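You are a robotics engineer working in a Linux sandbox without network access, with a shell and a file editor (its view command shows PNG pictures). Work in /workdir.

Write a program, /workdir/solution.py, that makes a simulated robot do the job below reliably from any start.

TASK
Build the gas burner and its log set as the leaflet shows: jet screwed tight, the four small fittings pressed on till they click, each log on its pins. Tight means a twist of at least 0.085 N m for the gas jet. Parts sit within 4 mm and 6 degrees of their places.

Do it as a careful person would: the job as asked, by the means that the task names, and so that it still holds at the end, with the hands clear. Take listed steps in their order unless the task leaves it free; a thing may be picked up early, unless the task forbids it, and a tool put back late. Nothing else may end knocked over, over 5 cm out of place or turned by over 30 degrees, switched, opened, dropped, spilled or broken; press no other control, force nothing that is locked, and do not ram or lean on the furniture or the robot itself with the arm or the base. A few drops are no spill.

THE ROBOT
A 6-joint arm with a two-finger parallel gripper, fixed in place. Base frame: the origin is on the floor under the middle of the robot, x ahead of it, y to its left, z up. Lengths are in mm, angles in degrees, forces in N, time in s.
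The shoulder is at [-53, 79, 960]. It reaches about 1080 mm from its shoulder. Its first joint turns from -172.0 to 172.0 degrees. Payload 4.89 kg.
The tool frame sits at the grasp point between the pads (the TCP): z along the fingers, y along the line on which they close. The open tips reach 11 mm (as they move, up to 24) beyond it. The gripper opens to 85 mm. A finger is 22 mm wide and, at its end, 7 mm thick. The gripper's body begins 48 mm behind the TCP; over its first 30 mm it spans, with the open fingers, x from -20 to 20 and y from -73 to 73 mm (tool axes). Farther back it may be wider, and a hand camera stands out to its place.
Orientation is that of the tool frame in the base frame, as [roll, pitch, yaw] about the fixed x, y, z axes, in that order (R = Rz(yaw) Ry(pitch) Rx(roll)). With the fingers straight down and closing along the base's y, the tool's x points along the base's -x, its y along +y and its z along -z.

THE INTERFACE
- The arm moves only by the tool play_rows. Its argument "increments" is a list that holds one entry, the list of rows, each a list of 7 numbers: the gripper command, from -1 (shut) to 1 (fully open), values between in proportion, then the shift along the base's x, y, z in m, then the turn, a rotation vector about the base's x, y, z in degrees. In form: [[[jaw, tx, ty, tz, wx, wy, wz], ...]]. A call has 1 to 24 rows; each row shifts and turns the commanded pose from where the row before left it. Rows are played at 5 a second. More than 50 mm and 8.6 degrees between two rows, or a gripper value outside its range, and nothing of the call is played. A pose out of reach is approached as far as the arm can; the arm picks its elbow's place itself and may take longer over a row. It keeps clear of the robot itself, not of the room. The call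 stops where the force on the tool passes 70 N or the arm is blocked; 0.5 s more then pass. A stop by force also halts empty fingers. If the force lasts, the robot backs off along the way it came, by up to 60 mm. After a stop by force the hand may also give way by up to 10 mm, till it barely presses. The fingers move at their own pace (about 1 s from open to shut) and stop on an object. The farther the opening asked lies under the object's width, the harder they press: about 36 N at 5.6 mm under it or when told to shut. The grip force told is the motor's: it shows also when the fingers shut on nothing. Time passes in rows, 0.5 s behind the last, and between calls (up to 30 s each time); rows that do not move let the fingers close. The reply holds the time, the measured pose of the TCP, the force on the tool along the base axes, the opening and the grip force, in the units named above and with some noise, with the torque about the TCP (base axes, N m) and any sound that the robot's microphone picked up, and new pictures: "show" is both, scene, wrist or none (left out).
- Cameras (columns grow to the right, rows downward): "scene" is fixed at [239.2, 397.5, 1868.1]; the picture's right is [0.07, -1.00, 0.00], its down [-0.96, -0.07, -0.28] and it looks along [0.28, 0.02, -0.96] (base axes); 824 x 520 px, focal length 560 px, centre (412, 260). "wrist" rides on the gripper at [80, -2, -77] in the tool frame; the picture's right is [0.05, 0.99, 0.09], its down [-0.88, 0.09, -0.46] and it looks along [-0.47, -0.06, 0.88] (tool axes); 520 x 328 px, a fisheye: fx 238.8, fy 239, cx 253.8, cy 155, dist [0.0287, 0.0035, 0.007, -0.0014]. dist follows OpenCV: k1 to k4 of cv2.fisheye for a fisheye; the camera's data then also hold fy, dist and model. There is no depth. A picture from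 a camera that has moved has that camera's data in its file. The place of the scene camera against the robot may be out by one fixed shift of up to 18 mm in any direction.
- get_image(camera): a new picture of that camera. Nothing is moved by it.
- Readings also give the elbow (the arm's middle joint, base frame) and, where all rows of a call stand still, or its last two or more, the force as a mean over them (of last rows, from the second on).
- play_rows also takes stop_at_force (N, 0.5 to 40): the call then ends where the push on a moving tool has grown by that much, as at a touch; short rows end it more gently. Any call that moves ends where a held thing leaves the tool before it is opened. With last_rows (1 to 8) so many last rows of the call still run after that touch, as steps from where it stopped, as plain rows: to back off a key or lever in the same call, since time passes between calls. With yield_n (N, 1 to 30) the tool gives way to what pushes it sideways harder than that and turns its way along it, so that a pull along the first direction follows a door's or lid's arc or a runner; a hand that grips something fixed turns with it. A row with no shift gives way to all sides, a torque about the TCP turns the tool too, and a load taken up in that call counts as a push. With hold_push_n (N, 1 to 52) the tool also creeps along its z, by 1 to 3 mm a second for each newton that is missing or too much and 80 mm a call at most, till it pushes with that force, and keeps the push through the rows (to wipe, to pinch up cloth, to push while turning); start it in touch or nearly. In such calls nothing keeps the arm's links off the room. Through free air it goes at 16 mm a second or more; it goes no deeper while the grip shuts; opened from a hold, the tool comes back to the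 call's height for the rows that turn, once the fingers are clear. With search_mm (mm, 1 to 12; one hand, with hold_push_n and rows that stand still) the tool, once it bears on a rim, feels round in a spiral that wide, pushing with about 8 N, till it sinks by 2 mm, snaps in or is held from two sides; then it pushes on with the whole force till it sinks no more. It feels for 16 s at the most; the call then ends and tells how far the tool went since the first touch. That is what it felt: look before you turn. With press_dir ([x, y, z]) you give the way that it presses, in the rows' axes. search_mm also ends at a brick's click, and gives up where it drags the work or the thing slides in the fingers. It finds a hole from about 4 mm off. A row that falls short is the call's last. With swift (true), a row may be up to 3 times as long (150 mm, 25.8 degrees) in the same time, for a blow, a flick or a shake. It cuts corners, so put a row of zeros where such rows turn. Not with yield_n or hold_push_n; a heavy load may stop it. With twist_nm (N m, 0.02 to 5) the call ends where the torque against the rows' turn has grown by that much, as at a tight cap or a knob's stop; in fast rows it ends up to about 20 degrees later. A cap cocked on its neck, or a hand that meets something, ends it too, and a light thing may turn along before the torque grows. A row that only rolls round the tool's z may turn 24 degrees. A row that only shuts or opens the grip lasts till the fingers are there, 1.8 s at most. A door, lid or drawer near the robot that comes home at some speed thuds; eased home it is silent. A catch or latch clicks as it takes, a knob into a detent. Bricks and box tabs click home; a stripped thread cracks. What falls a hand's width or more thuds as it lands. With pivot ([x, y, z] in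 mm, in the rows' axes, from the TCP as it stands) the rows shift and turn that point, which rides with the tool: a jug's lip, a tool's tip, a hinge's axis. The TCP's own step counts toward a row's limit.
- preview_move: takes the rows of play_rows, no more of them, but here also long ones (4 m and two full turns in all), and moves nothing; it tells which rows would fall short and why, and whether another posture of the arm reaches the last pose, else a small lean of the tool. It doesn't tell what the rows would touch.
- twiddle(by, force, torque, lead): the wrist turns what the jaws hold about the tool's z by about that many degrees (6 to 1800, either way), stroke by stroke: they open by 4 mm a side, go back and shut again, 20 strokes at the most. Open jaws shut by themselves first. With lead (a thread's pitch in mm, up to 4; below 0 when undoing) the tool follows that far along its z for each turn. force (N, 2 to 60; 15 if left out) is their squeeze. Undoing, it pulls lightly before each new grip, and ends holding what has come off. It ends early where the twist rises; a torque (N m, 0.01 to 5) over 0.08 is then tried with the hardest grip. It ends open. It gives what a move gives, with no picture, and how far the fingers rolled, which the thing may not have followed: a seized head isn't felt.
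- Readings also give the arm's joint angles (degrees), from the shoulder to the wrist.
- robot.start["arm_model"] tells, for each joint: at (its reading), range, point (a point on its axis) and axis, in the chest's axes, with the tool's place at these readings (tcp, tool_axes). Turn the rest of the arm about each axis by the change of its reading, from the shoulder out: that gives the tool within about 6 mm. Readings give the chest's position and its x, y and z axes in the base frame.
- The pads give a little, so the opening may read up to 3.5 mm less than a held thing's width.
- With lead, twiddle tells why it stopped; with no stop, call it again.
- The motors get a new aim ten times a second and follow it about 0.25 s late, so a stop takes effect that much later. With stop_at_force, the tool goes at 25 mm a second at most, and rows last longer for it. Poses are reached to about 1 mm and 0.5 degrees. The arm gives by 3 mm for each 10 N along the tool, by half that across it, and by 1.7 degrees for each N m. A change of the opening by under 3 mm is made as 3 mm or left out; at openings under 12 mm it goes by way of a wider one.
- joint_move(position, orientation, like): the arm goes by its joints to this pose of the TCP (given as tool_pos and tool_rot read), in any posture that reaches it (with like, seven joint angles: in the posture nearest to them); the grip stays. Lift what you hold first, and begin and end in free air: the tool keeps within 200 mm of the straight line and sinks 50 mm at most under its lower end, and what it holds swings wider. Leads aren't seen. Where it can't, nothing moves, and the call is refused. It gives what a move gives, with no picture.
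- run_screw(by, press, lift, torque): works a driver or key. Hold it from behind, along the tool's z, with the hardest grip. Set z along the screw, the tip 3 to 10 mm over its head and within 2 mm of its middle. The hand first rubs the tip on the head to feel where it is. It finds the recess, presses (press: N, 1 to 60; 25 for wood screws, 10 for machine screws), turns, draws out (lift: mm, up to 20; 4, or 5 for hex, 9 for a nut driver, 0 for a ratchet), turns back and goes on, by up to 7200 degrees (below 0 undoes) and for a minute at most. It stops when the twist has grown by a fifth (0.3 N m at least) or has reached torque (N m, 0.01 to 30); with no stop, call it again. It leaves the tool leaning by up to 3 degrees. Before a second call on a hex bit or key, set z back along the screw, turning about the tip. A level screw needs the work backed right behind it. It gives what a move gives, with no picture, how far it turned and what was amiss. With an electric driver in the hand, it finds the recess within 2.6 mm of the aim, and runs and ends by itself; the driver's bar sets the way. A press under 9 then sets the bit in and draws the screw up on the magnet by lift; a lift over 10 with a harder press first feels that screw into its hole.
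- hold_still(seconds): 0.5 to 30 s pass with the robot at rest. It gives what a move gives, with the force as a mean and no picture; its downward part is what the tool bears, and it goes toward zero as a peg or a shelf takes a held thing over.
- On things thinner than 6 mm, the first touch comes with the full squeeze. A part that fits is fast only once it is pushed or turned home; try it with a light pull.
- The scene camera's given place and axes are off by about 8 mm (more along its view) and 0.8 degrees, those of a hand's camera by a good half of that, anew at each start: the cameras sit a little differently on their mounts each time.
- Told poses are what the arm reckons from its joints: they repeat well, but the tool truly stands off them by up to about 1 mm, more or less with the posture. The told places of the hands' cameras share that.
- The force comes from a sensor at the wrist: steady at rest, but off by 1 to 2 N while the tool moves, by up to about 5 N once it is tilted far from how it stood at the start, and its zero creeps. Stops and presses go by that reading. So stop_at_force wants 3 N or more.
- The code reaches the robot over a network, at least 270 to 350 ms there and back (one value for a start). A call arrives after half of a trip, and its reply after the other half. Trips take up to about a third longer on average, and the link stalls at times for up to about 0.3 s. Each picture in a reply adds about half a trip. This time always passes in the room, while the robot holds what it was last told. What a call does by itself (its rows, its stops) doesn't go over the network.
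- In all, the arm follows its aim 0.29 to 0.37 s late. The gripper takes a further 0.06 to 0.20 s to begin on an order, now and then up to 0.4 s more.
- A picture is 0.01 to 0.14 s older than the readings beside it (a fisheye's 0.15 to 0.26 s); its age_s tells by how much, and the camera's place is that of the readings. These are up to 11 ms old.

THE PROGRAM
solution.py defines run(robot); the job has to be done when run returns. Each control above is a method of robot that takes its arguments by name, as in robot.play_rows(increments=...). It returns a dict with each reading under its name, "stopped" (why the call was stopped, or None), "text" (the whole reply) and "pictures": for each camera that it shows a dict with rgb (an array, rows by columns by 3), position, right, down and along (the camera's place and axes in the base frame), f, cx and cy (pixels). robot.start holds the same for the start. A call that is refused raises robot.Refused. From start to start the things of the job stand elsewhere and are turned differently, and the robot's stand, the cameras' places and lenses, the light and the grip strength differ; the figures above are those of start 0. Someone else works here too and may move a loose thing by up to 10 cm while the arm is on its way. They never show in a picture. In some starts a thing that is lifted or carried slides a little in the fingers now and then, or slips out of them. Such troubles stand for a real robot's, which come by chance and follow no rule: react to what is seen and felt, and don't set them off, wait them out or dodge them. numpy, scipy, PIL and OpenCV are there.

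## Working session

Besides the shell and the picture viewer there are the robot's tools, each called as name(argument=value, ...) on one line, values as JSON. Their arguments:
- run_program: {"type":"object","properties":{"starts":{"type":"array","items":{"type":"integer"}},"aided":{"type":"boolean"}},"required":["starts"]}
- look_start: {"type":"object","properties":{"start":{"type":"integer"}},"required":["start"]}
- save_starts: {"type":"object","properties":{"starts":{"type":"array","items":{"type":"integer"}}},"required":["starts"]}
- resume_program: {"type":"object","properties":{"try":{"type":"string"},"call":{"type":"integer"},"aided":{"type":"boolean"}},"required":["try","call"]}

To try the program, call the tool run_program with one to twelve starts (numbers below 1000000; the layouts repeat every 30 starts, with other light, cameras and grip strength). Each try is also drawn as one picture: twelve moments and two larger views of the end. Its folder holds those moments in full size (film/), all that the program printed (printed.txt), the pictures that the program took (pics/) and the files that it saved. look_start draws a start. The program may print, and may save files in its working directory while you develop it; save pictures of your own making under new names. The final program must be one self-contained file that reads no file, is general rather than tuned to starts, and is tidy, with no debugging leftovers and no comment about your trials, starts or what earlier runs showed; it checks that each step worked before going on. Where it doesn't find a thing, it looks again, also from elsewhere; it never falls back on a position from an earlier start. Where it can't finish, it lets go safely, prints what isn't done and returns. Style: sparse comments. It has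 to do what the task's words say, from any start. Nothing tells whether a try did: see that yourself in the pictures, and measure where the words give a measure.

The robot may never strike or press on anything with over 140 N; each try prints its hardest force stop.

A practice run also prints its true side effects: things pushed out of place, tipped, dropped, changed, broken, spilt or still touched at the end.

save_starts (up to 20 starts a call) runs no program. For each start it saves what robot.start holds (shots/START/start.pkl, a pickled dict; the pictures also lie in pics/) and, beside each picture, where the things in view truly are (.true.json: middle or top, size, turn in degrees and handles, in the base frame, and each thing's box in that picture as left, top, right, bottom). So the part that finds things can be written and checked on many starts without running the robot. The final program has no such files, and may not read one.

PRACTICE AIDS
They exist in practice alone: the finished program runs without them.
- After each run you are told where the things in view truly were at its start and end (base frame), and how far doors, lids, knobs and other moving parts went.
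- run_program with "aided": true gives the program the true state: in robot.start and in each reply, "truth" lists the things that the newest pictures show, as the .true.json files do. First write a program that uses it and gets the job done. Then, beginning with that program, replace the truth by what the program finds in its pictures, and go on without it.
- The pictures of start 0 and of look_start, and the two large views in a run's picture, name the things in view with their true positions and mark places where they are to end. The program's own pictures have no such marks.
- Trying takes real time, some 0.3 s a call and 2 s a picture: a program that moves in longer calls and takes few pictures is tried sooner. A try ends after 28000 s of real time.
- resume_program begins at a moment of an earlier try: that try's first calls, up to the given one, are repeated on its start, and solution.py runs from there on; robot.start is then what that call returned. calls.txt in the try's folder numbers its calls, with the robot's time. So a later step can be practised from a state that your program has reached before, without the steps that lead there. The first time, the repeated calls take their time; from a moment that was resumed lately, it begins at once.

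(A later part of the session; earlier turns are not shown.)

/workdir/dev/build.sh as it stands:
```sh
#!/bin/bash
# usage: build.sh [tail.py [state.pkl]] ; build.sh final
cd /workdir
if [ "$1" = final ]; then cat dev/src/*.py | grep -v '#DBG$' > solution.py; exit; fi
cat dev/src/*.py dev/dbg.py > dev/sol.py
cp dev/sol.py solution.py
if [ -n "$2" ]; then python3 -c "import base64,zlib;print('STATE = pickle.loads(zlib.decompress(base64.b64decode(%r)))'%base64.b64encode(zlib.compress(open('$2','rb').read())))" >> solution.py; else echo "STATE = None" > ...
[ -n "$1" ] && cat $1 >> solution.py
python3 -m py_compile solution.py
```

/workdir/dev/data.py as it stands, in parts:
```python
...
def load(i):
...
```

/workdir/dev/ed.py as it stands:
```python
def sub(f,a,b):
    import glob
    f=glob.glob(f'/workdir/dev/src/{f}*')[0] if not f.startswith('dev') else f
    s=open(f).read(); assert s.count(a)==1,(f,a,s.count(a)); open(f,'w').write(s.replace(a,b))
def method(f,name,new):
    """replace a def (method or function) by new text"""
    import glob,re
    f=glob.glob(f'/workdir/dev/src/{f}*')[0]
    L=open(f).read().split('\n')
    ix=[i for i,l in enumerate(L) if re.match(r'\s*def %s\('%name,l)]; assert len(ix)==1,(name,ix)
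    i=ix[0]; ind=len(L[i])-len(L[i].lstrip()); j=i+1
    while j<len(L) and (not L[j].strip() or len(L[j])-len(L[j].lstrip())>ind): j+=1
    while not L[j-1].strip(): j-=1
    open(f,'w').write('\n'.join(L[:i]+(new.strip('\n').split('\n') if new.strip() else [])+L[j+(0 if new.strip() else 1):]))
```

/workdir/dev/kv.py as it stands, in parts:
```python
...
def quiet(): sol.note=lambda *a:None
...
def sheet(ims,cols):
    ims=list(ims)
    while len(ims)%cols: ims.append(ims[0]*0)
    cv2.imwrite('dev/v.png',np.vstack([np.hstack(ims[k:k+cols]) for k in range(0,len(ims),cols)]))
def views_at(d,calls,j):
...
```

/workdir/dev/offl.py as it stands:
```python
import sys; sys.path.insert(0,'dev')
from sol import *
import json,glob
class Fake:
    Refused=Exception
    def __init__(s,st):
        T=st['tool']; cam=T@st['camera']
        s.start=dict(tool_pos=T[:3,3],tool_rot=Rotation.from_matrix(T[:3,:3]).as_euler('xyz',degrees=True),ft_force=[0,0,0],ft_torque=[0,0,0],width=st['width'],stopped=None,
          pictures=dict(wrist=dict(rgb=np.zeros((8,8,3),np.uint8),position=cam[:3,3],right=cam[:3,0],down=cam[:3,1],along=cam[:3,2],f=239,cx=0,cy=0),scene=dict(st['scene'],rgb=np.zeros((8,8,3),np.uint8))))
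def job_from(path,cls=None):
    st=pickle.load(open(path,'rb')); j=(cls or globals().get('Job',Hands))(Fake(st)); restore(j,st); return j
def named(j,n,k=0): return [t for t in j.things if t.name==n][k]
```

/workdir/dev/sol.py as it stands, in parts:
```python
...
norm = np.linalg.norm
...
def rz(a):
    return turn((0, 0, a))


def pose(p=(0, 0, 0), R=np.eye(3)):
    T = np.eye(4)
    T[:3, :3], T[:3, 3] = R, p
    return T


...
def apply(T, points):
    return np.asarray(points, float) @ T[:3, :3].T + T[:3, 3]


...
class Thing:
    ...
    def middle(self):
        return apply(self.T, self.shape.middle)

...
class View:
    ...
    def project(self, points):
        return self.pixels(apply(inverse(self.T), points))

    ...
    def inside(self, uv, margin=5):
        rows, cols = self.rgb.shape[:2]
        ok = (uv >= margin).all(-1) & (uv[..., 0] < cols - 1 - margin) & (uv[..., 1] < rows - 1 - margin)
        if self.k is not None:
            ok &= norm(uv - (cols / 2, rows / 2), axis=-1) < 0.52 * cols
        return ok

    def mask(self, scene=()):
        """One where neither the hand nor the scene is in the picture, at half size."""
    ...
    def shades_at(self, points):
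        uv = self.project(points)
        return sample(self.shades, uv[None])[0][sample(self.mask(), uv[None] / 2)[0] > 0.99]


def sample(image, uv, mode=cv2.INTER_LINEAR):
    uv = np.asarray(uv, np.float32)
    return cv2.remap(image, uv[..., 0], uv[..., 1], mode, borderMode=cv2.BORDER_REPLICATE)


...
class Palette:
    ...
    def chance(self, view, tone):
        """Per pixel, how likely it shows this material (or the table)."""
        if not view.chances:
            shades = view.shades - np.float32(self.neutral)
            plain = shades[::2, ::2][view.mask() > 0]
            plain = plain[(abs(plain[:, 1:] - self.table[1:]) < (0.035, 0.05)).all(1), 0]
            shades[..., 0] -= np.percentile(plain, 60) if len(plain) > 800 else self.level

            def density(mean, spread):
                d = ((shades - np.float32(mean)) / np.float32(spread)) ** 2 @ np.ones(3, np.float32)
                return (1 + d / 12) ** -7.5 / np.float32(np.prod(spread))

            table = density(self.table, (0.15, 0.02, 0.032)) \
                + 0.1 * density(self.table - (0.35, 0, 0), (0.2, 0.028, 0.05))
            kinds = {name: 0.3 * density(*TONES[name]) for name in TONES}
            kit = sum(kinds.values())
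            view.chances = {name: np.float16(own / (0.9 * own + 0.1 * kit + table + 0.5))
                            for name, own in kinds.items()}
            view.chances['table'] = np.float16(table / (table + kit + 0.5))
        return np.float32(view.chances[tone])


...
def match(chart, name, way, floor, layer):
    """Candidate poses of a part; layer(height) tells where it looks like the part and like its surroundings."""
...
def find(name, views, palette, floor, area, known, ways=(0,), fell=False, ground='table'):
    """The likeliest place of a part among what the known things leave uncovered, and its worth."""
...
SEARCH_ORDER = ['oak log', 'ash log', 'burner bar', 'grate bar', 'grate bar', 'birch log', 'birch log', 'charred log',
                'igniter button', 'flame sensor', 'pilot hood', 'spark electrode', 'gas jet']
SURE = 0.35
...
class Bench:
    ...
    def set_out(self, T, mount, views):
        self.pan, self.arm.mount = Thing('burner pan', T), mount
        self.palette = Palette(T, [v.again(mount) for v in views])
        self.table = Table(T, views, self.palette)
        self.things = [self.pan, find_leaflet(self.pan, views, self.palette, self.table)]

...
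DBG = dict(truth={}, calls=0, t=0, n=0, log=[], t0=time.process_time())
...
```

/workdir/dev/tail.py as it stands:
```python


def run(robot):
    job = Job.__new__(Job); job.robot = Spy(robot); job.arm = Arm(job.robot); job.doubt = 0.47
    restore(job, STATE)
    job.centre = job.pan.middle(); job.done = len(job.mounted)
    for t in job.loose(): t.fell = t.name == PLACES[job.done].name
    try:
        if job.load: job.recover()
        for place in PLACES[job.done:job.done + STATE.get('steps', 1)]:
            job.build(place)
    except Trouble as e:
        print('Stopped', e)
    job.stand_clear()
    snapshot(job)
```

View /workdir/runs/063_start330/film.png

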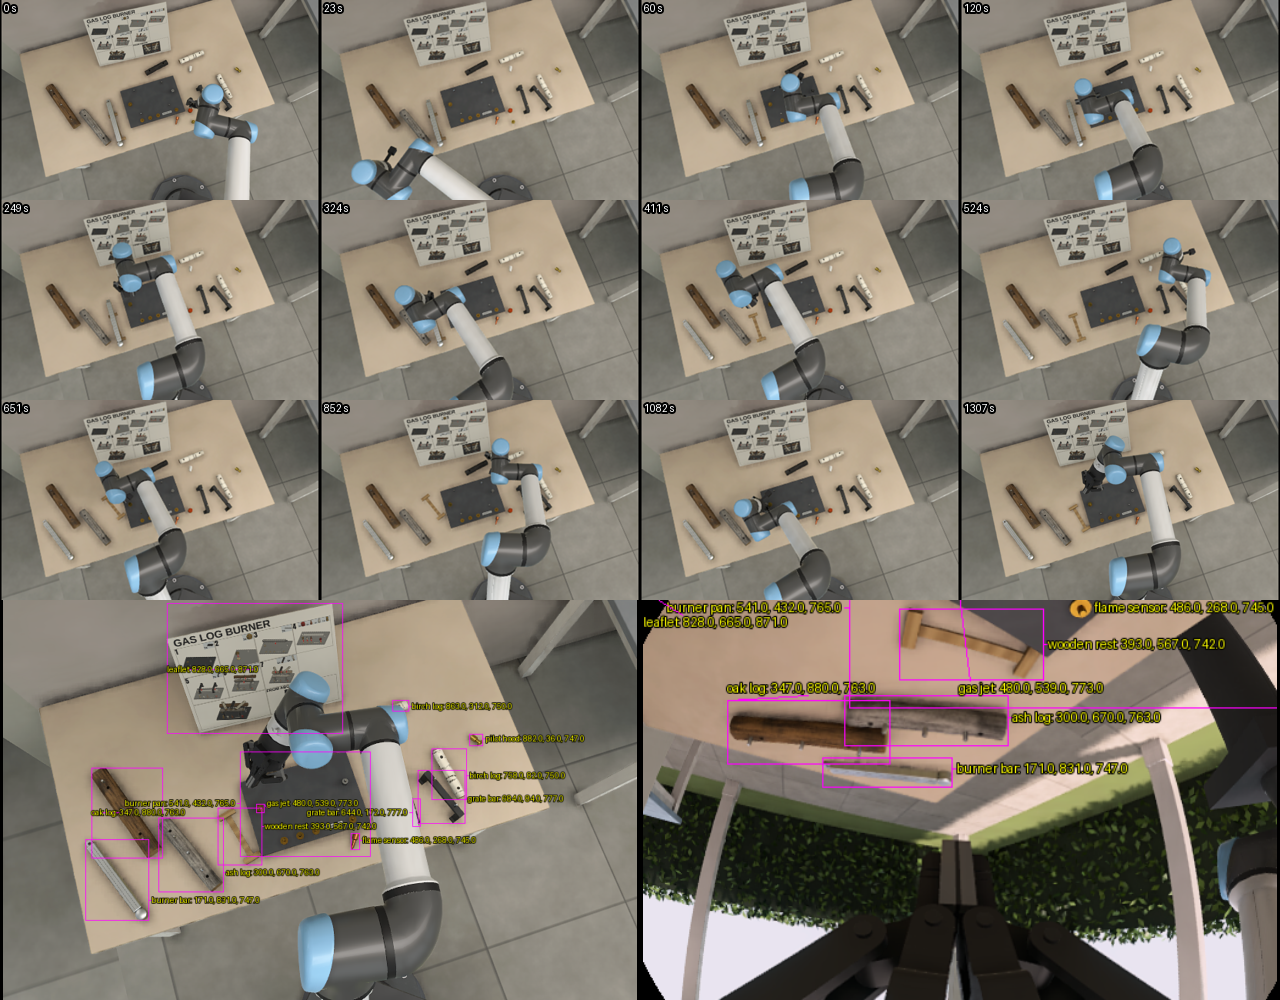

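```bash
cd /workdir && cat > dev/t_a.py <<'E'
import pickle,numpy as np,sys
L=pickle.load(open(sys.argv[1]+'/log.pkl','rb'))
for c,n,k,r in L:
    if int(sys.argv[2])<=c<=int(sys.argv[3]) and 'tool_pos' in r:
        print(c,n,{a:(np.round(np.sum(b[0],0),4).tolist() if a=='increments' else b) for a,b in k.items() if a!='show'},r['tool_pos'],r['tool_rot'],r['width'],r['ft_force'],r['ft_torque'],r['stopped'])
        if n=='twiddle': print(r['text'][:500])
E
python3 dev/t_a.py runs/063_start330 45 58; cp dev/t_a.py dev/calls.py
cat > dev/t_b.py <<'E'
import pickle,numpy as np,glob
for d in sorted(glob.glob('runs/063_*')+glob.glob('runs/055_*')+glob.glob('runs/049_*')):
    try: L=pickle.load(open(d+'/log.pkl','rb'))
    except: continue
    s=pickle.load(open(sorted(glob.glob(d+'/s0*.pkl'))[0],'rb')); z0=s['things'][0][1][2,3]
    o=''; 
    for i,(c,n,k,r) in enumerate(L):
        if n=='twiddle':
            if L[i-1][1]!='twiddle': o+=f" start {L[i-1][3]['tool_pos'][2]-z0:.1f}"
            o+=f" | {r['fingers rolled']:.0f} z {r['tool_pos'][2]-z0:.1f} w {r['width']} {(r['stopped'] or '')[:30]}"
    print(d[5:],o)
E
python3 dev/t_b.py
```

```text
45 play_rows {'increments': [-4.0, 0.0, 0.0, -0.025, 0.0, 0.0, 0.0]} [481.1, 538.1, 803.0] [179.9, 0.9, -142.3] 18.0 [-0.6, -0.4, 0.3] [0.06, -0.08, 0.0] None
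47 play_rows {'increments': [-2.0, 0.0, 0.0, 0.0, 0.0, 0.0, 0.0]} [481.1, 538.1, 803.1] [179.9, 0.9, -142.3] 18.0 [-0.6, -0.2, 0.6] [0.04, -0.08, 0.0] None
48 play_rows {'increments': [-11.0, 0.0, 0.0, -0.0157, 0.0, 0.0, 0.0], 'stop_at_force': 4} [480.6, 537.8, 797.0] [179.9, 0.8, -142.3] 18.0 [-0.6, 0.2, 0.1] [-0.02, -0.06, 0.01] stopped in row 6: the force on the tool changed by as much as was asked; the commanded pose now lies on the row's line, as far along as the tool got
49 play_rows {'increments': [-3.0, 0.0, 0.0, -0.0015, 0.0, 0.0, 0.0]} [480.6, 537.9, 797.0] [179.9, 0.8, -142.3] 18.0 [-3.6, -1.7, 3.1] [-0.03, -0.02, 0.0] None
50 play_rows {'increments': [-3.0, -0.001, 0.0, -0.0015, 0.0, 0.0, 0.0]} [480.5, 537.9, 797.0] [180.0, 0.8, -142.3] 18.0 [-1.4, -4.1, 7.1] [-0.03, 0.01, 0.02] None
51 play_rows {'increments': [-3.0, 0.0, -0.001, 0.0, 0.0, 0.0, 0.0]} [480.5, 537.8, 797.0] [179.9, 0.8, -142.3] 18.0 [-2.0, -1.3, 6.7] [-0.05, -0.03, 0.01] None
52 play_rows {'increments': [-1.0, 0.0, 0.0, 0.0019, 0.0, 0.0, 0.0]} [480.5, 537.8, 797.0] [179.9, 0.9, -142.3] 18.0 [1.9, 1.0, 2.2] [0.01, -0.07, 0.01] None
53 twiddle {'by': 1500, 'force': 15, 'torque': 0.12, 'lead': 1} [479.9, 538.1, 794.7] [178.4, -0.7, 67.1] 28.1 [0.0, 0.5, 0.8] [-0.07, 0.0, 0.02] None
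time_s: 199.8
tool_pos: [479.9, 538.1, 794.7]
tool_rot: [178.4, -0.7, 67.1]
ft_force: [0.0, 0.5, 0.8]
mean force: [-0.16, 0.28, 0.11]
ft_torque: [-0.07, 0.0, 0.02]
width: 28.1
gripper_force: 0.1
joint angles: [41.1, 39.0, 0.0, 91.8, 132.1, 91.1, 154.0]
elbow: [257.1, 181.1, 1290.0]
chest position: [-0.0, 0.1, 960.0]
chest axes: [[1.0, 0.0, 0.0], [0.0, 1.0, 0.0], [0.0, 0.0, 1.0]]
fingers rolled: 870.0
strokes: 6
54 twiddle {'by': 1500, 'force': 15, 'torque': 0.12, 'lead': 1} [478.9, 537.8, 797.6] [-179.4, 1.3, -156.1] 18.4 [-0.4, 0.3, 0.0] [-0.05, -0.05, 0.0] the twist at the wrist rose to the torque asked for
time_s: 232.7
tool_pos: [478.9, 537.8, 797.6]
tool_rot: [-179.4, 1.3, -156.1]
ft_force: [-0.4, 0.3, 0.0]
mean force: [-0.43, 0.31, 0.12]
ft_torque: [-0.05, -0.05, 0.0]
width: 18.4
gripper_force: 0.0
joint angles: [41.1, 38.8, 0.0, 91.6, 131.4, 91.0, 17.2]
elbow: [256.0, 180.1, 1291.0]
chest position: [-0.0, 0.1, 960.0]
chest axes: [[1.0, 0.0, 0.0], [0.0, 1.0, 0.0], [0.0, 0.0, 1.0]]
fingers rolled: 210.0
strokes: 4
stopped: the twist at the wrist rose to the torque asked for
55 play_rows {'increments': [-3.0, 0.0, 0.0, 0.0, 0.0, 0.0, 0.0]} [479.0, 537.8, 797.6] [-179.4, 1.3, -156.1] 11.6 [-0.4, 0.3, 0.2] [-0.05, -0.07, -0.02] None
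56 play_rows {'increments': [-1.0235, 0.0, 0.0, 0.0, 0.0, 0.0, 0.0]} [479.0, 537.8, 797.6] [-179.4, 1.3, -156.1] 28.4 [-0.5, 0.3, 0.0] [-0.04, -0.06, 0.0] None
57 play_rows {'increments': [-2.0471, -0.001, 0.0, 0.04, 0.0, 0.0, 0.0]} [478.2, 537.5, 837.6] [-179.4, 1.3, -156.1] 28.4 [-0.5, 0.0, 0.2] [0.0, -0.08, -0.01] None
58 play_rows {'increments': [-1.7059, 0.0, 0.0, 0.0, 0.0, 0.0, 0.0]} [478.1, 537.4, 837.4] [-179.4, 1.3, -156.1] 28.4 [-0.7, 0.1, 0.3] [-0.01, -0.11, 0.0] None
049_start177  start 52.8 | 1050 z 49.2 w 28.0  | 10 z 49.5 w 28.0 the twist at the wrist rose to
049_start180  start 52.7 | 1050 z 50.4 w 28.1  | 8 z 50.3 w 28.1 the twist at the wrist rose to
049_start182  start 52.2 | 930 z 51.0 w 28.1  | 126 z 50.8 w 27.7 the twist at the wrist rose to
049_start184  start 52.3 | 930 z 50.3 w 28.1  | 127 z 50.2 w 28.1 the twist at the wrist rose to
049_start185  start 52.5 | 1030 z 49.3 w 27.9  | 28 z 49.4 w 27.9 the twist at the wrist rose to
049_start187  start 52.2 | 1040 z 48.4 w 28.1  | 28 z 48.7 w 28.1 the twist at the wrist rose to
049_start189  start 52.2 | 930 z 49.5 w 28.1  | 127 z 49.1 w 28.1 the twist at the wrist rose to
049_start190  start 52.0 | 1030 z 47.4 w 28.1  | 38 z 47.3 w 28.1 the twist at the wrist rose to
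049_start193  start 52.9 | 1050 z 49.8 w 28.1  | 9 z 50.1 w 28.1 the twist at the wrist rose to
049_start196  start 52.1 | 1040 z 49.1 w 28.1  | 28 z 49.4 w 28.1 the twist at the wrist rose to
049_start198  start 51.9 | 930 z 49.9 w 28.0  | 125 z 49.5 w 28.0 the twist at the wrist rose to
049_start199  start 52.4 | 1040 z 48.5 w 28.1  | 28 z 48.4 w 28.1 the twist at the wrist rose to
055_start212  start 52.2 | 1050 z 49.4 w 28.4  | 10 z 49.5 w 28.4 the twist at the wrist rose to
055_start214  start 53.7 | 1050 z 49.8 w 28.1  | 18 z 50.0 w 28.1 the twist at the wrist rose to
055_start215 
055_start216  start 52.4 | 930 z 49.9 w 28.1  | 130 z 49.6 w 28.1 the twist at the wrist rose to
055_start217  start 52.0 | 1040 z 48.2 w 28.0  | 19 z 48.3 w 28.0 the twist at the wrist rose to
055_start218  start 52.2 | 980 z 50.5 w 28.1  | 80 z 50.5 w 28.1 the twist at the wrist rose to
055_start219  start 52.5 | 1050 z 50.0 w 27.9  | 18 z 50.2 w 27.9 the twist at the wrist rose to
055_start220  start 52.4 | 1030 z 48.6 w 28.0  | 28 z 48.6 w 28.0 the twist at the wrist rose to
055_start221  start 51.6 | 1000 z 49.5 w 27.9  | 82 z 49.5 w 27.9 the twist at the wrist rose to
055_start222  start 52.5 | 1050 z 48.2 w 28.1  | 8 z 48.0 w 28.1 the twist at the wrist rose to
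055_start223  start 52.4 | 930 z 50.1 w 28.2  | 126 z 49.7 w 28.2 the twist at the wrist rose to
055_start224  start 51.8 | 1040 z 48.5 w 28.2  | 29 z 48.6 w 28.2 the twist at the wrist rose to
063_start212  start 52.7 | 1050 z 50.7 w 28.4  | 10 z 51.1 w 28.0 the twist at the wrist rose to
063_start215  start 52.3 | 1040 z 49.6 w 28.0  | 27 z 49.9 w 28.0 the twist at the wrist rose to
063_start313  start 52.5 | 930 z 50.2 w 28.0  | 130 z 50.0 w 28.0 the twist at the wrist rose to
063_start325  start 54.8 | 1040 z 51.7 w 28.1  | 130 z 51.4 w 28.1 the twist at the wrist rose to
063_start330  start 58.9 | 870 z 56.6 w 28.1  | 210 z 59.5 w 18.4 the twist at the wrist rose to
063_start340  start 52.0 | 1030 z 49.0 w 28.1  | 28 z 48.7 w 28.1 the twist at the wrist rose to
063_start344  start 52.5 | 1040 z 50.5 w 27.9  | 20 z 50.7 w 27.9 the twist at the wrist rose to
063_start345  start 50.2 | 1050 z 46.8 w 28.1  | 8 z 46.8 w 28.1 the twist at the wrist rose to
063_start347  start 51.9 | 940 z 48.0 w 28.1  | 130 z 47.5 w 28.1 the twist at the wrist rose to
063_start353  start 52.5 | 1040 z 49.1 w 27.9  | 18 z 49.2 w 27.9 the twist at the wrist rose to
063_start399  start 51.9 | 1050 z 49.2 w 28.1  | 10 z 49.3 w 28.1 the twist at the wrist rose to
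063_start401  start 50.9 | 940 z 48.9 w 28.1  | 130 z 48.8 w 28.1 the twist at the wrist rose to
```

```bash
cd /workdir && cat > dev/t_b.py <<'E'
import re,glob,numpy as np,collections
T=collections.defaultdict(list);F=collections.defaultdict(list)
for f in sorted(glob.glob('runs/0[456]*_start*/notes.txt')):
    if int(f[5:8])<43: continue
    for l in open(f):
        m=re.match(r'\[(\d+) .*?\] spot (\w+ \w+) ([\d.]+) off \[(.*?)\]',l)
        if m:
            e=np.linalg.norm([float(x) for x in m[4].split()])
            (T if e<5 else F)[m[2]].append((float(m[3]),f[5:-10].replace('_start','/')+'@'+m[1],round(e)))
for n in T:
    t=sorted(T[n]); f=sorted(F[n])[::-1]
    print(n,len(t),np.percentile([x[0] for x in t],[1,5,50]).round(2),t[:6]); print('    F',len(f),f[:7])
E
python3 dev/t_b.py; grep -n "ash" runs/063_start345/notes.txt | head -8; ls runs/063_start345/pics | head -5
```

```text
birch log 126 [0.45 0.64 1.02] [(0.17, '063/353@431', 3), (0.44, '048/164@372', 0), (0.47, '055/220@384', 2), (0.47, '055/220@395', 2), (0.53, '063/344@388', 1), (0.54, '054/209@440', 1)]
    F 7 [(1.02, '052/177@494', 8), (1.02, '049/177@486', 53), (0.99, '052/177@507', 36), (0.92, '052/177@482', 53), (0.87, '052/177@475', 53), (0.87, '049/177@493', 53), (0.3, '054/209@430', 7)]
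oak log 51 [0.67 0.7  0.88] [(0.65, '049/199@377', 1), (0.69, '049/185@375', 0), (0.69, '063/212@365', 1), (0.7, '063/325@453', 1), (0.71, '049/196@343', 1), (0.72, '063/212@372', 2)]
    F 0 []
burner bar 81 [0.77 0.8  0.98] [(0.75, '049/177@87', 4), (0.78, '049/199@71', 1), (0.78, '055/218@65', 1), (0.8, '049/177@94', 1), (0.8, '055/212@106', 2), (0.8, '063/345@102', 1)]
    F 0 []
pilot hood 70 [0.65 0.88 1.23] [(0.55, '048/172@95', 2), (0.7, '047/105@153', 1), (0.71, '047/105@155', 1), (0.83, '049/199@124', 1), (0.93, '055/217@97', 0), (1.0, '055/217@115', 1)]
    F 2 [(0.29, '047/105@145', 110), (0.09, '048/161@112', 13)]
spark electrode 77 [0.79 0.88 1.07] [(0.78, '063/353@157', 1), (0.79, '048/172@140', 2), (0.83, '048/153@144', 3), (0.86, '048/153@146', 1), (0.88, '055/224@166', 2), (0.89, '055/218@175', 1)]
    F 0 []
gas jet 65 [0.77 0.98 1.26] [(0.72, '049/184@38', 1), (0.8, '048/170@51', 1), (0.81, '063/330@29', 1), (0.98, '063/399@31', 1), (0.99, '063/215@31', 1), (1.01, '048/151@46', 1)]
    F 51 [(0.81, '063/330@150', 642), (0.7, '063/330@250', 642), (0.66, '063/330@300', 637), (0.65, '063/330@258', 638), (0.64, '063/330@318', 8), (0.64, '063/330@294', 640), (0.63, '063/330@286', 637)]
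flame sensor 99 [0.79 0.87 1.23] [(0.75, '055/212@254', 2), (0.79, '055/212@235', 2), (0.79, '055/212@247', 2), (0.85, '049/196@181', 0), (0.86, '063/399@216', 2), (0.87, '055/212@237', 2)]
    F 3 [(0.75, '049/180@201', 21), (0.24, '048/170@243', 20), (0.24, '048/153@237', 31)]
igniter button 51 [0.7  0.88 1.28] [(0.6, '048/164@235', 1), (0.79, '049/196@217', 1), (0.84, '063/347@276', 1), (0.91, '048/151@281', 1), (1.0, '049/187@246', 1), (1.02, '049/185@262', 0)]
    F 3 [(1.34, '055/223@257', 118), (1.32, '055/223@259', 118), (0.18, '048/175@253', 83)]
grate bar 110 [0.68 0.77 1.02] [(0.64, '048/172@291', 1), (0.68, '063/399@325', 2), (0.69, '049/180@312', 2), (0.69, '049/180@337', 2), (0.75, '049/196@257', 1), (0.77, '050/189@305', 1)]
    F 0 []
ash log 68 [0.27 0.29 0.57] [(0.27, '055/212@395', 2), (0.27, '055/212@635', 2), (0.28, '055/212@503', 2), (0.29, '055/212@402', 2), (0.29, '055/212@642', 2), (0.3, '055/212@557', 2)]
    F 0 []
charred log 48 [1.09 1.15 1.3 ] [(1.06, '048/170@516', 2), (1.12, '048/151@491', 1), (1.14, '063/212@450', 1), (1.16, '049/198@435', 1), (1.17, '063/340@447', 1), (1.19, '063/344@429', 1)]
    F 0 []
3:[27 61s cpu10] ash log 0.05 off [-199.  -421.8    0.2] yaw -2.0 tilt 0
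4:[42 97s cpu13] ash log 0.08 off [  59.4 -839.2    0.2] yaw -2.0 tilt 0
5:[56 128s cpu15] ash log 0.08 off [  74.6 -815.     0.2] yaw -2.0 tilt 0
234:[371 868s cpu65] ash log 0.11 off [-386.2 -455.5    0.2] yaw -2.0 tilt 0
235:[385 897s cpu67] ash log 0.12 off [-386.9 -447.6    0.2] yaw -2.0 tilt 0
236:[399 928s cpu69] ash log 0.11 off [ -82.1 -204.6    0.2] yaw -2.0 tilt 0
237:[399 928s cpu69] TROUBLE ash log the ash log is not to be seen
238:[415 960s cpu71] ash log 0.10 off [-386.2 -455.6    0.2] yaw -2.0 tilt 0
000_scene.json
000_scene.png
000_wrist.json
000_wrist.png
003_wrist.json
```

```bash
cd /workdir && cat > dev/t_a.py <<'E'
from kv import *
quiet()
d='runs/063_start345'
f=sorted(glob.glob(d+'/s0*.pkl'))[0]; DBG['calls']=0; j=job_from(f)
log=pickle.load(open(d+'/log.pkl','rb'))
calls=[c for c,n,k,r in log if n=='get_image' and c<57]
vs=views_at(d,calls,j)
p=np.array([1004,298,773.])
ims=[]
print(j.palette.__dict__)
T=pose([1004,298,j.table.height],rz(-2))
for v in vs:
    c=v.project(p[None])
    if v.inside(c,30)[0] and sample(v.mask(),c[None]/2)[0,0]>0.9:
        ch=j.palette.chance(v,'ash'); tb=j.palette.chance(v,'table')
        pts=apply(T,np.array([(x,y,34) for x in range(-100,100,4) for y in (-8,0,8)]))
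        pt2=apply(T,np.array([(x,y,0) for x in range(-100,100,4) for y in (-70,70)]))
        print(np.median(v.shades_at(pts),0)-j.palette.neutral,np.median(v.shades_at(pt2),0)-j.palette.neutral)
        ims+=[v.rgb[:,:,::-1].copy(),np.uint8(255*np.dstack([tb,ch*0,ch]))]
sheet(ims[:12],4)
E
python3 dev/t_a.py
```

```text
{'neutral': array([0.  , 0.04, 0.1 ]), 'table': array([0.  , 0.06, 0.19]), 'level': np.float32(4.9475517)}
[4.75 0.05 0.12] [5.   0.05 0.18]
[4.81 0.05 0.13] [5.03 0.05 0.18]
[4.79 0.04 0.11] [5.02 0.05 0.18]
[4.79 0.05 0.14] [5.05 0.05 0.18]
[4.83 0.05 0.14] [4.77 0.06 0.16]
```

View /workdir/dev/v.png

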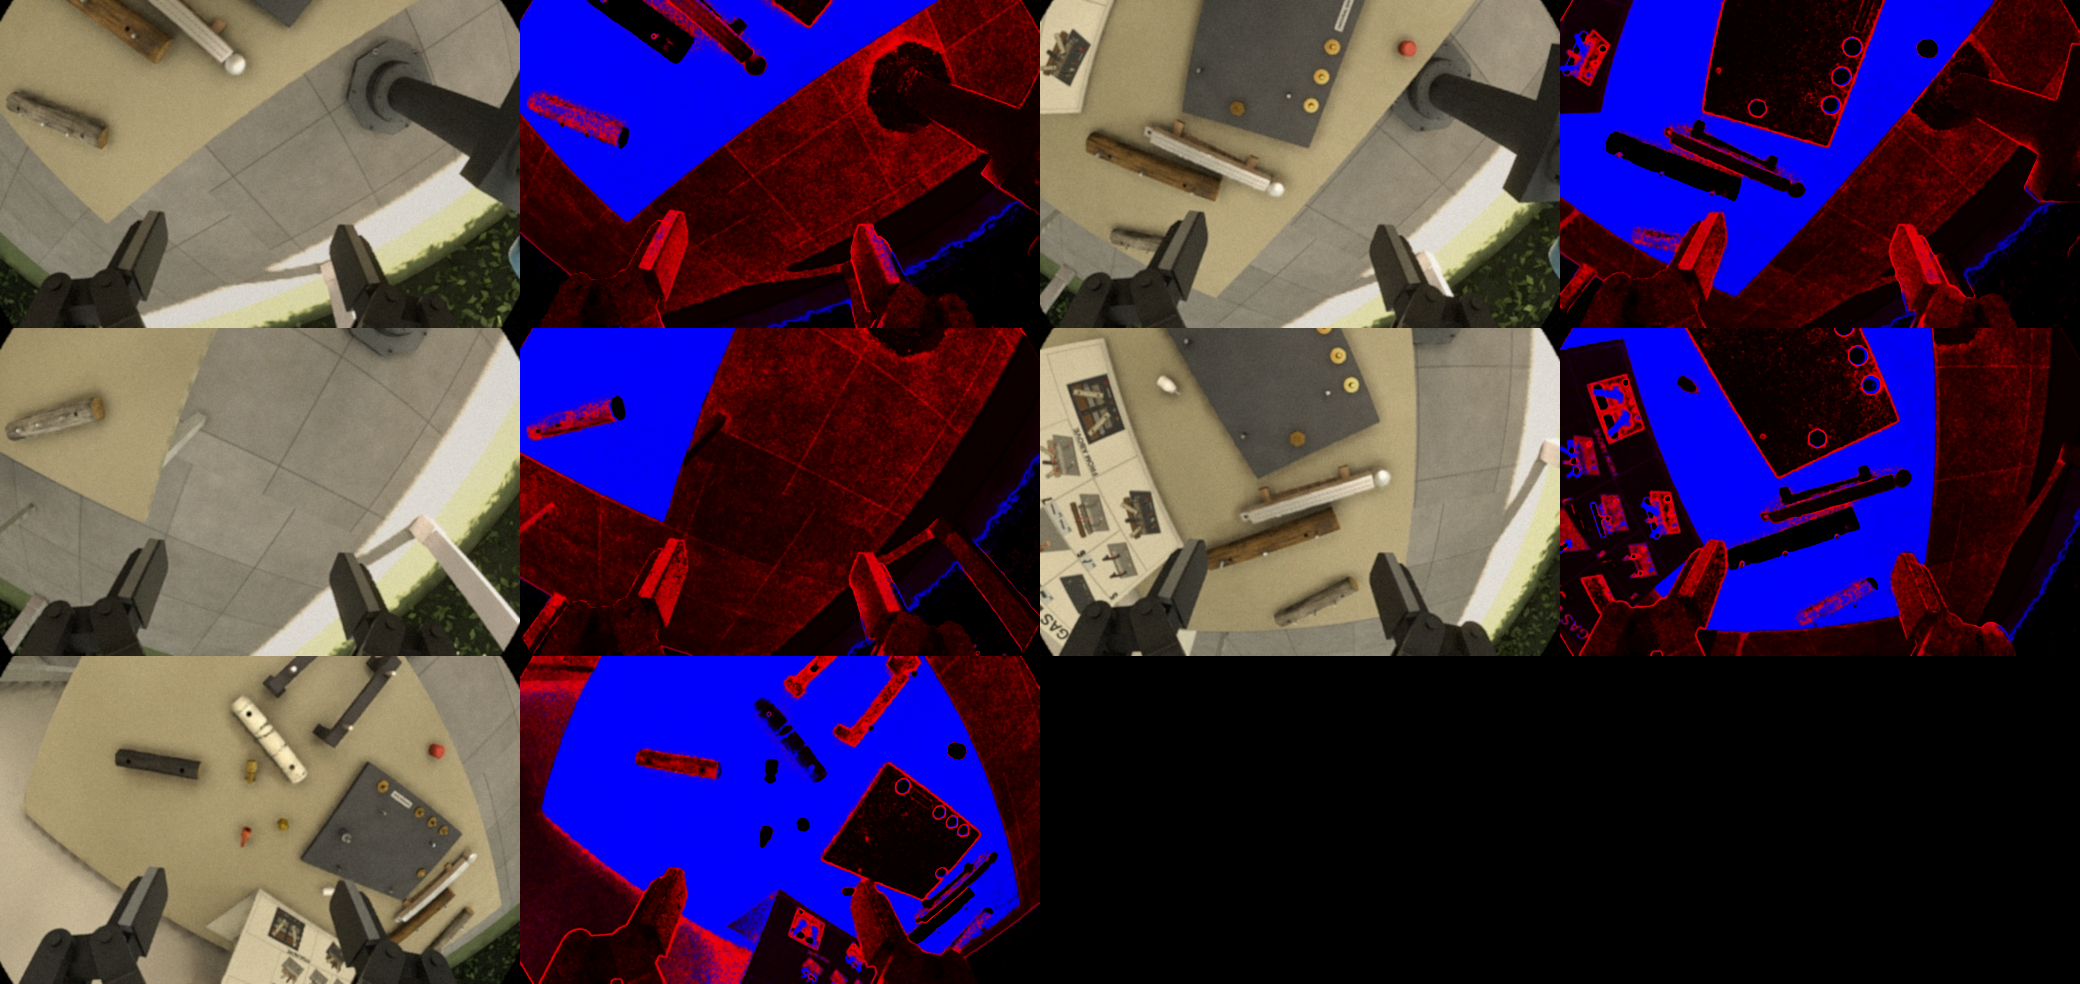

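```bash
cd /workdir && cat > dev/t_sv.py <<'E'
from kv import *
quiet()
for d in sys.argv[1:]:
    d='runs/'+d.replace('/','_start')
    f=sorted(glob.glob(d+'/s0*.pkl'))[0]; DBG['calls']=0; j=job_from(f)
    log=pickle.load(open(d+'/log.pkl','rb'))
    calls=[c for c,n,k,r in log if n=='get_image'][:13]
    tr={}
    for c,n,k,r in log:
        if c<=calls[-1]:
            for t in r.get('truth',[]):
                if 'centre' in t: tr.setdefault(t['name'],[]).append(t['centre'])
    vs=views_at(d,calls,j)
    j.set_out(j.pan.T,j.arm.mount,vs); o=d[5:]
    for name in SEARCH_ORDER:
        t,w=find(name,vs,j.palette,j.table.height,j.table.area,j.things)
        e=min(norm(t.middle()-c) for c in tr[name]) if t and name in tr else -1
        o+=f" {name[:3]} {w:.2f}"+(f"(!{e:.0f})" if e>5 else '')
        if w>SURE: j.things.append(t)
    print(o,flush=True)
E
A="063/212 063/345 055/218 063/401 063/399"; B="063/353 063/344 048/164 048/172 055/220 049/196"
(python3 dev/t_sv.py $A > dev/a.out 2>&1 & python3 dev/t_sv.py $B > dev/b.out 2>&1; wait); cat dev/a.out dev/b.out
cat > dev/e1.py <<'E'
from ed import *
sub('04',"""            plain = shades[::2, ::2][view.mask() > 0]
            plain = plain[(abs(plain[:, 1:] - self.table[1:]) < (0.035, 0.05)).all(1), 0]
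            shades[..., 0] -= np.percentile(plain, 60) if len(plain) > 800 else self.level
""","""            grain = cv2.GaussianBlur(abs(cv2.Laplacian(cv2.GaussianBlur(shades[..., 0], (0, 0), 1), -1)), (0, 0), 1.5)
            plain = (view.mask() > 0) & (abs(shades[::2, ::2, 1:] - self.table[1:]) < (0.035, 0.05)).all(2)
            level, smooth = self.level, np.percentile(grain, 30)
            if plain.sum() > 800:
                level, smooth = np.percentile(shades[::2, ::2, 0][plain], 60), np.median(grain[::2, ::2][plain])
            shades[..., 0] -= level
""")
sub('04',"""            kinds = {name""","""            table /= np.clip(2 * grain / (smooth + 1e-6) - 2, 1, 4)
            kinds = {name""")
E
PYTHONPATH=dev python3 dev/e1.py && dev/build.sh
(python3 dev/t_sv.py $A > dev/a.out 2>&1 & python3 dev/t_sv.py $B > dev/b.out 2>&1; wait); cat dev/a.out dev/b.out; python3 dev/t_a.py
```

```text
063_start212 oak 0.76 ash 0.44 bur 0.89 gra 0.93 gra 0.91 bir 0.93 bir 0.91 cha 1.03 ign 1.01 fla 1.00 pil 0.94 spa 0.67 gas 1.31
063_start345 oak 0.67 ash 0.05(!466) bur 0.91 gra 0.75 gra 0.80 bir 0.88 bir 0.70 cha 1.22 ign 1.09 fla 1.04 pil 1.00 spa 0.85 gas 1.11
055_start218 oak 0.75 ash 0.50 bur 0.91 gra 0.93 gra 0.92 bir 0.99 bir 0.94 cha 1.19 ign 1.00 fla 1.17 pil 0.86 spa 0.92 gas 1.12
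063_start401 oak 0.88 ash 1.04 bur 1.17 gra 1.04 gra 1.02 bir 1.07 bir 1.07 cha 1.30 ign 0.98 fla 1.19 pil 0.88 spa 1.02 gas 1.00
063_start399 oak 0.75 ash 0.74 bur 1.01 gra 0.94 gra 0.58 bir 0.88 bir 0.86 cha 1.06 ign 1.09 fla 0.93 pil 1.08 spa 0.88 gas 0.98
063_start353 oak 0.84 ash 1.20 bur 0.96 gra 1.03 gra 0.75 bir 0.97 bir 0.92 cha 1.15 ign 1.11 fla 1.00 pil 1.07 spa 0.74 gas 0.90
063_start344 oak 0.69 ash 0.81 bur 0.86 gra 0.98 gra 0.85 bir 0.59 bir 0.54 cha 1.05 ign 0.88 fla 1.25 pil 1.02 spa 0.88 gas 1.18
048_start164 oak 0.69 ash 0.55 bur 0.87 gra 1.01 gra 0.99 bir 0.82 bir 0.68 cha 1.23 ign 0.57 fla 1.13 pil 1.03 spa 0.84 gas 1.19
048_start172 oak 0.83 ash 0.60 bur 1.10 gra 0.80 gra 0.75 bir 0.95 bir 0.60 cha 1.26 ign 0.97 fla 1.12 pil 1.12 spa 0.94 gas 1.01
055_start220 oak 0.83 ash 0.92 bur 0.89 gra 1.02 gra 1.00 bir 0.94 bir 0.78 cha 1.15 ign 1.20 fla 1.22 pil 1.22 spa 0.87 gas 0.85
049_start196 oak 0.54 ash 0.83 bur 0.99 gra 0.83 gra 0.89 bir 0.98 bir 0.80 cha 0.91 ign 0.66 fla 0.92 pil 1.08 spa 0.81 gas 1.00
063_start212 oak 0.70 ash 0.52 bur 0.83 gra 0.89 gra 0.92 bir 0.90 bir 0.88 cha 0.96 ign 0.93 fla 0.92 pil 0.91 spa 0.69 gas 1.29
063_start345 oak 0.63 ash 0.40 bur 0.88 gra 0.74 gra 0.74 bir 0.99 bir 0.83 cha 1.19 ign 1.07 fla 1.01 pil 0.98 spa 0.81 gas 1.09
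055_start218 oak 0.69 ash 0.56 bur 0.88 gra 0.91 gra 0.86 bir 1.02 bir 0.92 cha 1.08 ign 0.95 fla 1.12 pil 0.82 spa 0.89 gas 1.04
063_start401 oak 0.83 ash 0.91 bur 1.11 gra 1.02 gra 1.01 bir 1.04 bir 1.02 cha 1.22 ign 0.95 fla 1.14 pil 0.82 spa 0.99 gas 0.96
063_start399 oak 0.68 ash 0.76 bur 0.93 gra 0.92 gra 0.55 bir 0.95 bir 0.94 cha 0.98 ign 1.05 fla 0.89 pil 1.03 spa 0.87 gas 0.93
063_start353 oak 0.77 ash 1.08 bur 0.91 gra 0.99 gra 0.71 bir 0.95 bir 0.39(!12) cha 1.06 ign 1.08 fla 0.97 pil 1.04 spa 0.72 gas 0.89
063_start344 oak 0.65 ash 0.89 bur 0.83 gra 0.98 gra 0.82 bir 0.78 bir 0.75 cha 1.00 ign 0.85 fla 1.21 pil 0.98 spa 0.90 gas 1.15
048_start164 oak 0.63 ash 0.61 bur 0.82 gra 0.96 gra 0.91 bir 0.87 bir 0.82 cha 1.14 ign 0.52 fla 1.09 pil 0.93 spa 0.83 gas 1.12
048_start172 oak 0.77 ash 0.61 bur 1.03 gra 0.77 gra 0.71 bir 0.96 bir 0.74 cha 1.21 ign 0.92 fla 1.07 pil 1.08 spa 0.93 gas 0.97
055_start220 oak 0.77 ash 0.79 bur 0.82 gra 1.00 gra 0.98 bir 1.04 bir 0.83 cha 1.09 ign 1.18 fla 1.21 pil 1.19 spa 0.89 gas 0.82
049_start196 oak 0.49 ash 0.72 bur 0.92 gra 0.79 gra 0.85 bir 0.96 bir 0.77 cha 0.85 ign 0.65 fla 0.90 pil 1.06 spa 0.79 gas 0.98
{'neutral': array([0.  , 0.04, 0.1 ]), 'table': array([0.  , 0.06, 0.19]), 'level': np.float32(4.9475517)}
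[4.75 0.05 0.12] [5.   0.05 0.18]
[4.81 0.05 0.13] [5.03 0.05 0.18]
[4.79 0.04 0.11] [5.02 0.05 0.18]
[4.79 0.05 0.14] [5.05 0.05 0.18]
[4.83 0.05 0.14] [4.77 0.06 0.16]
```

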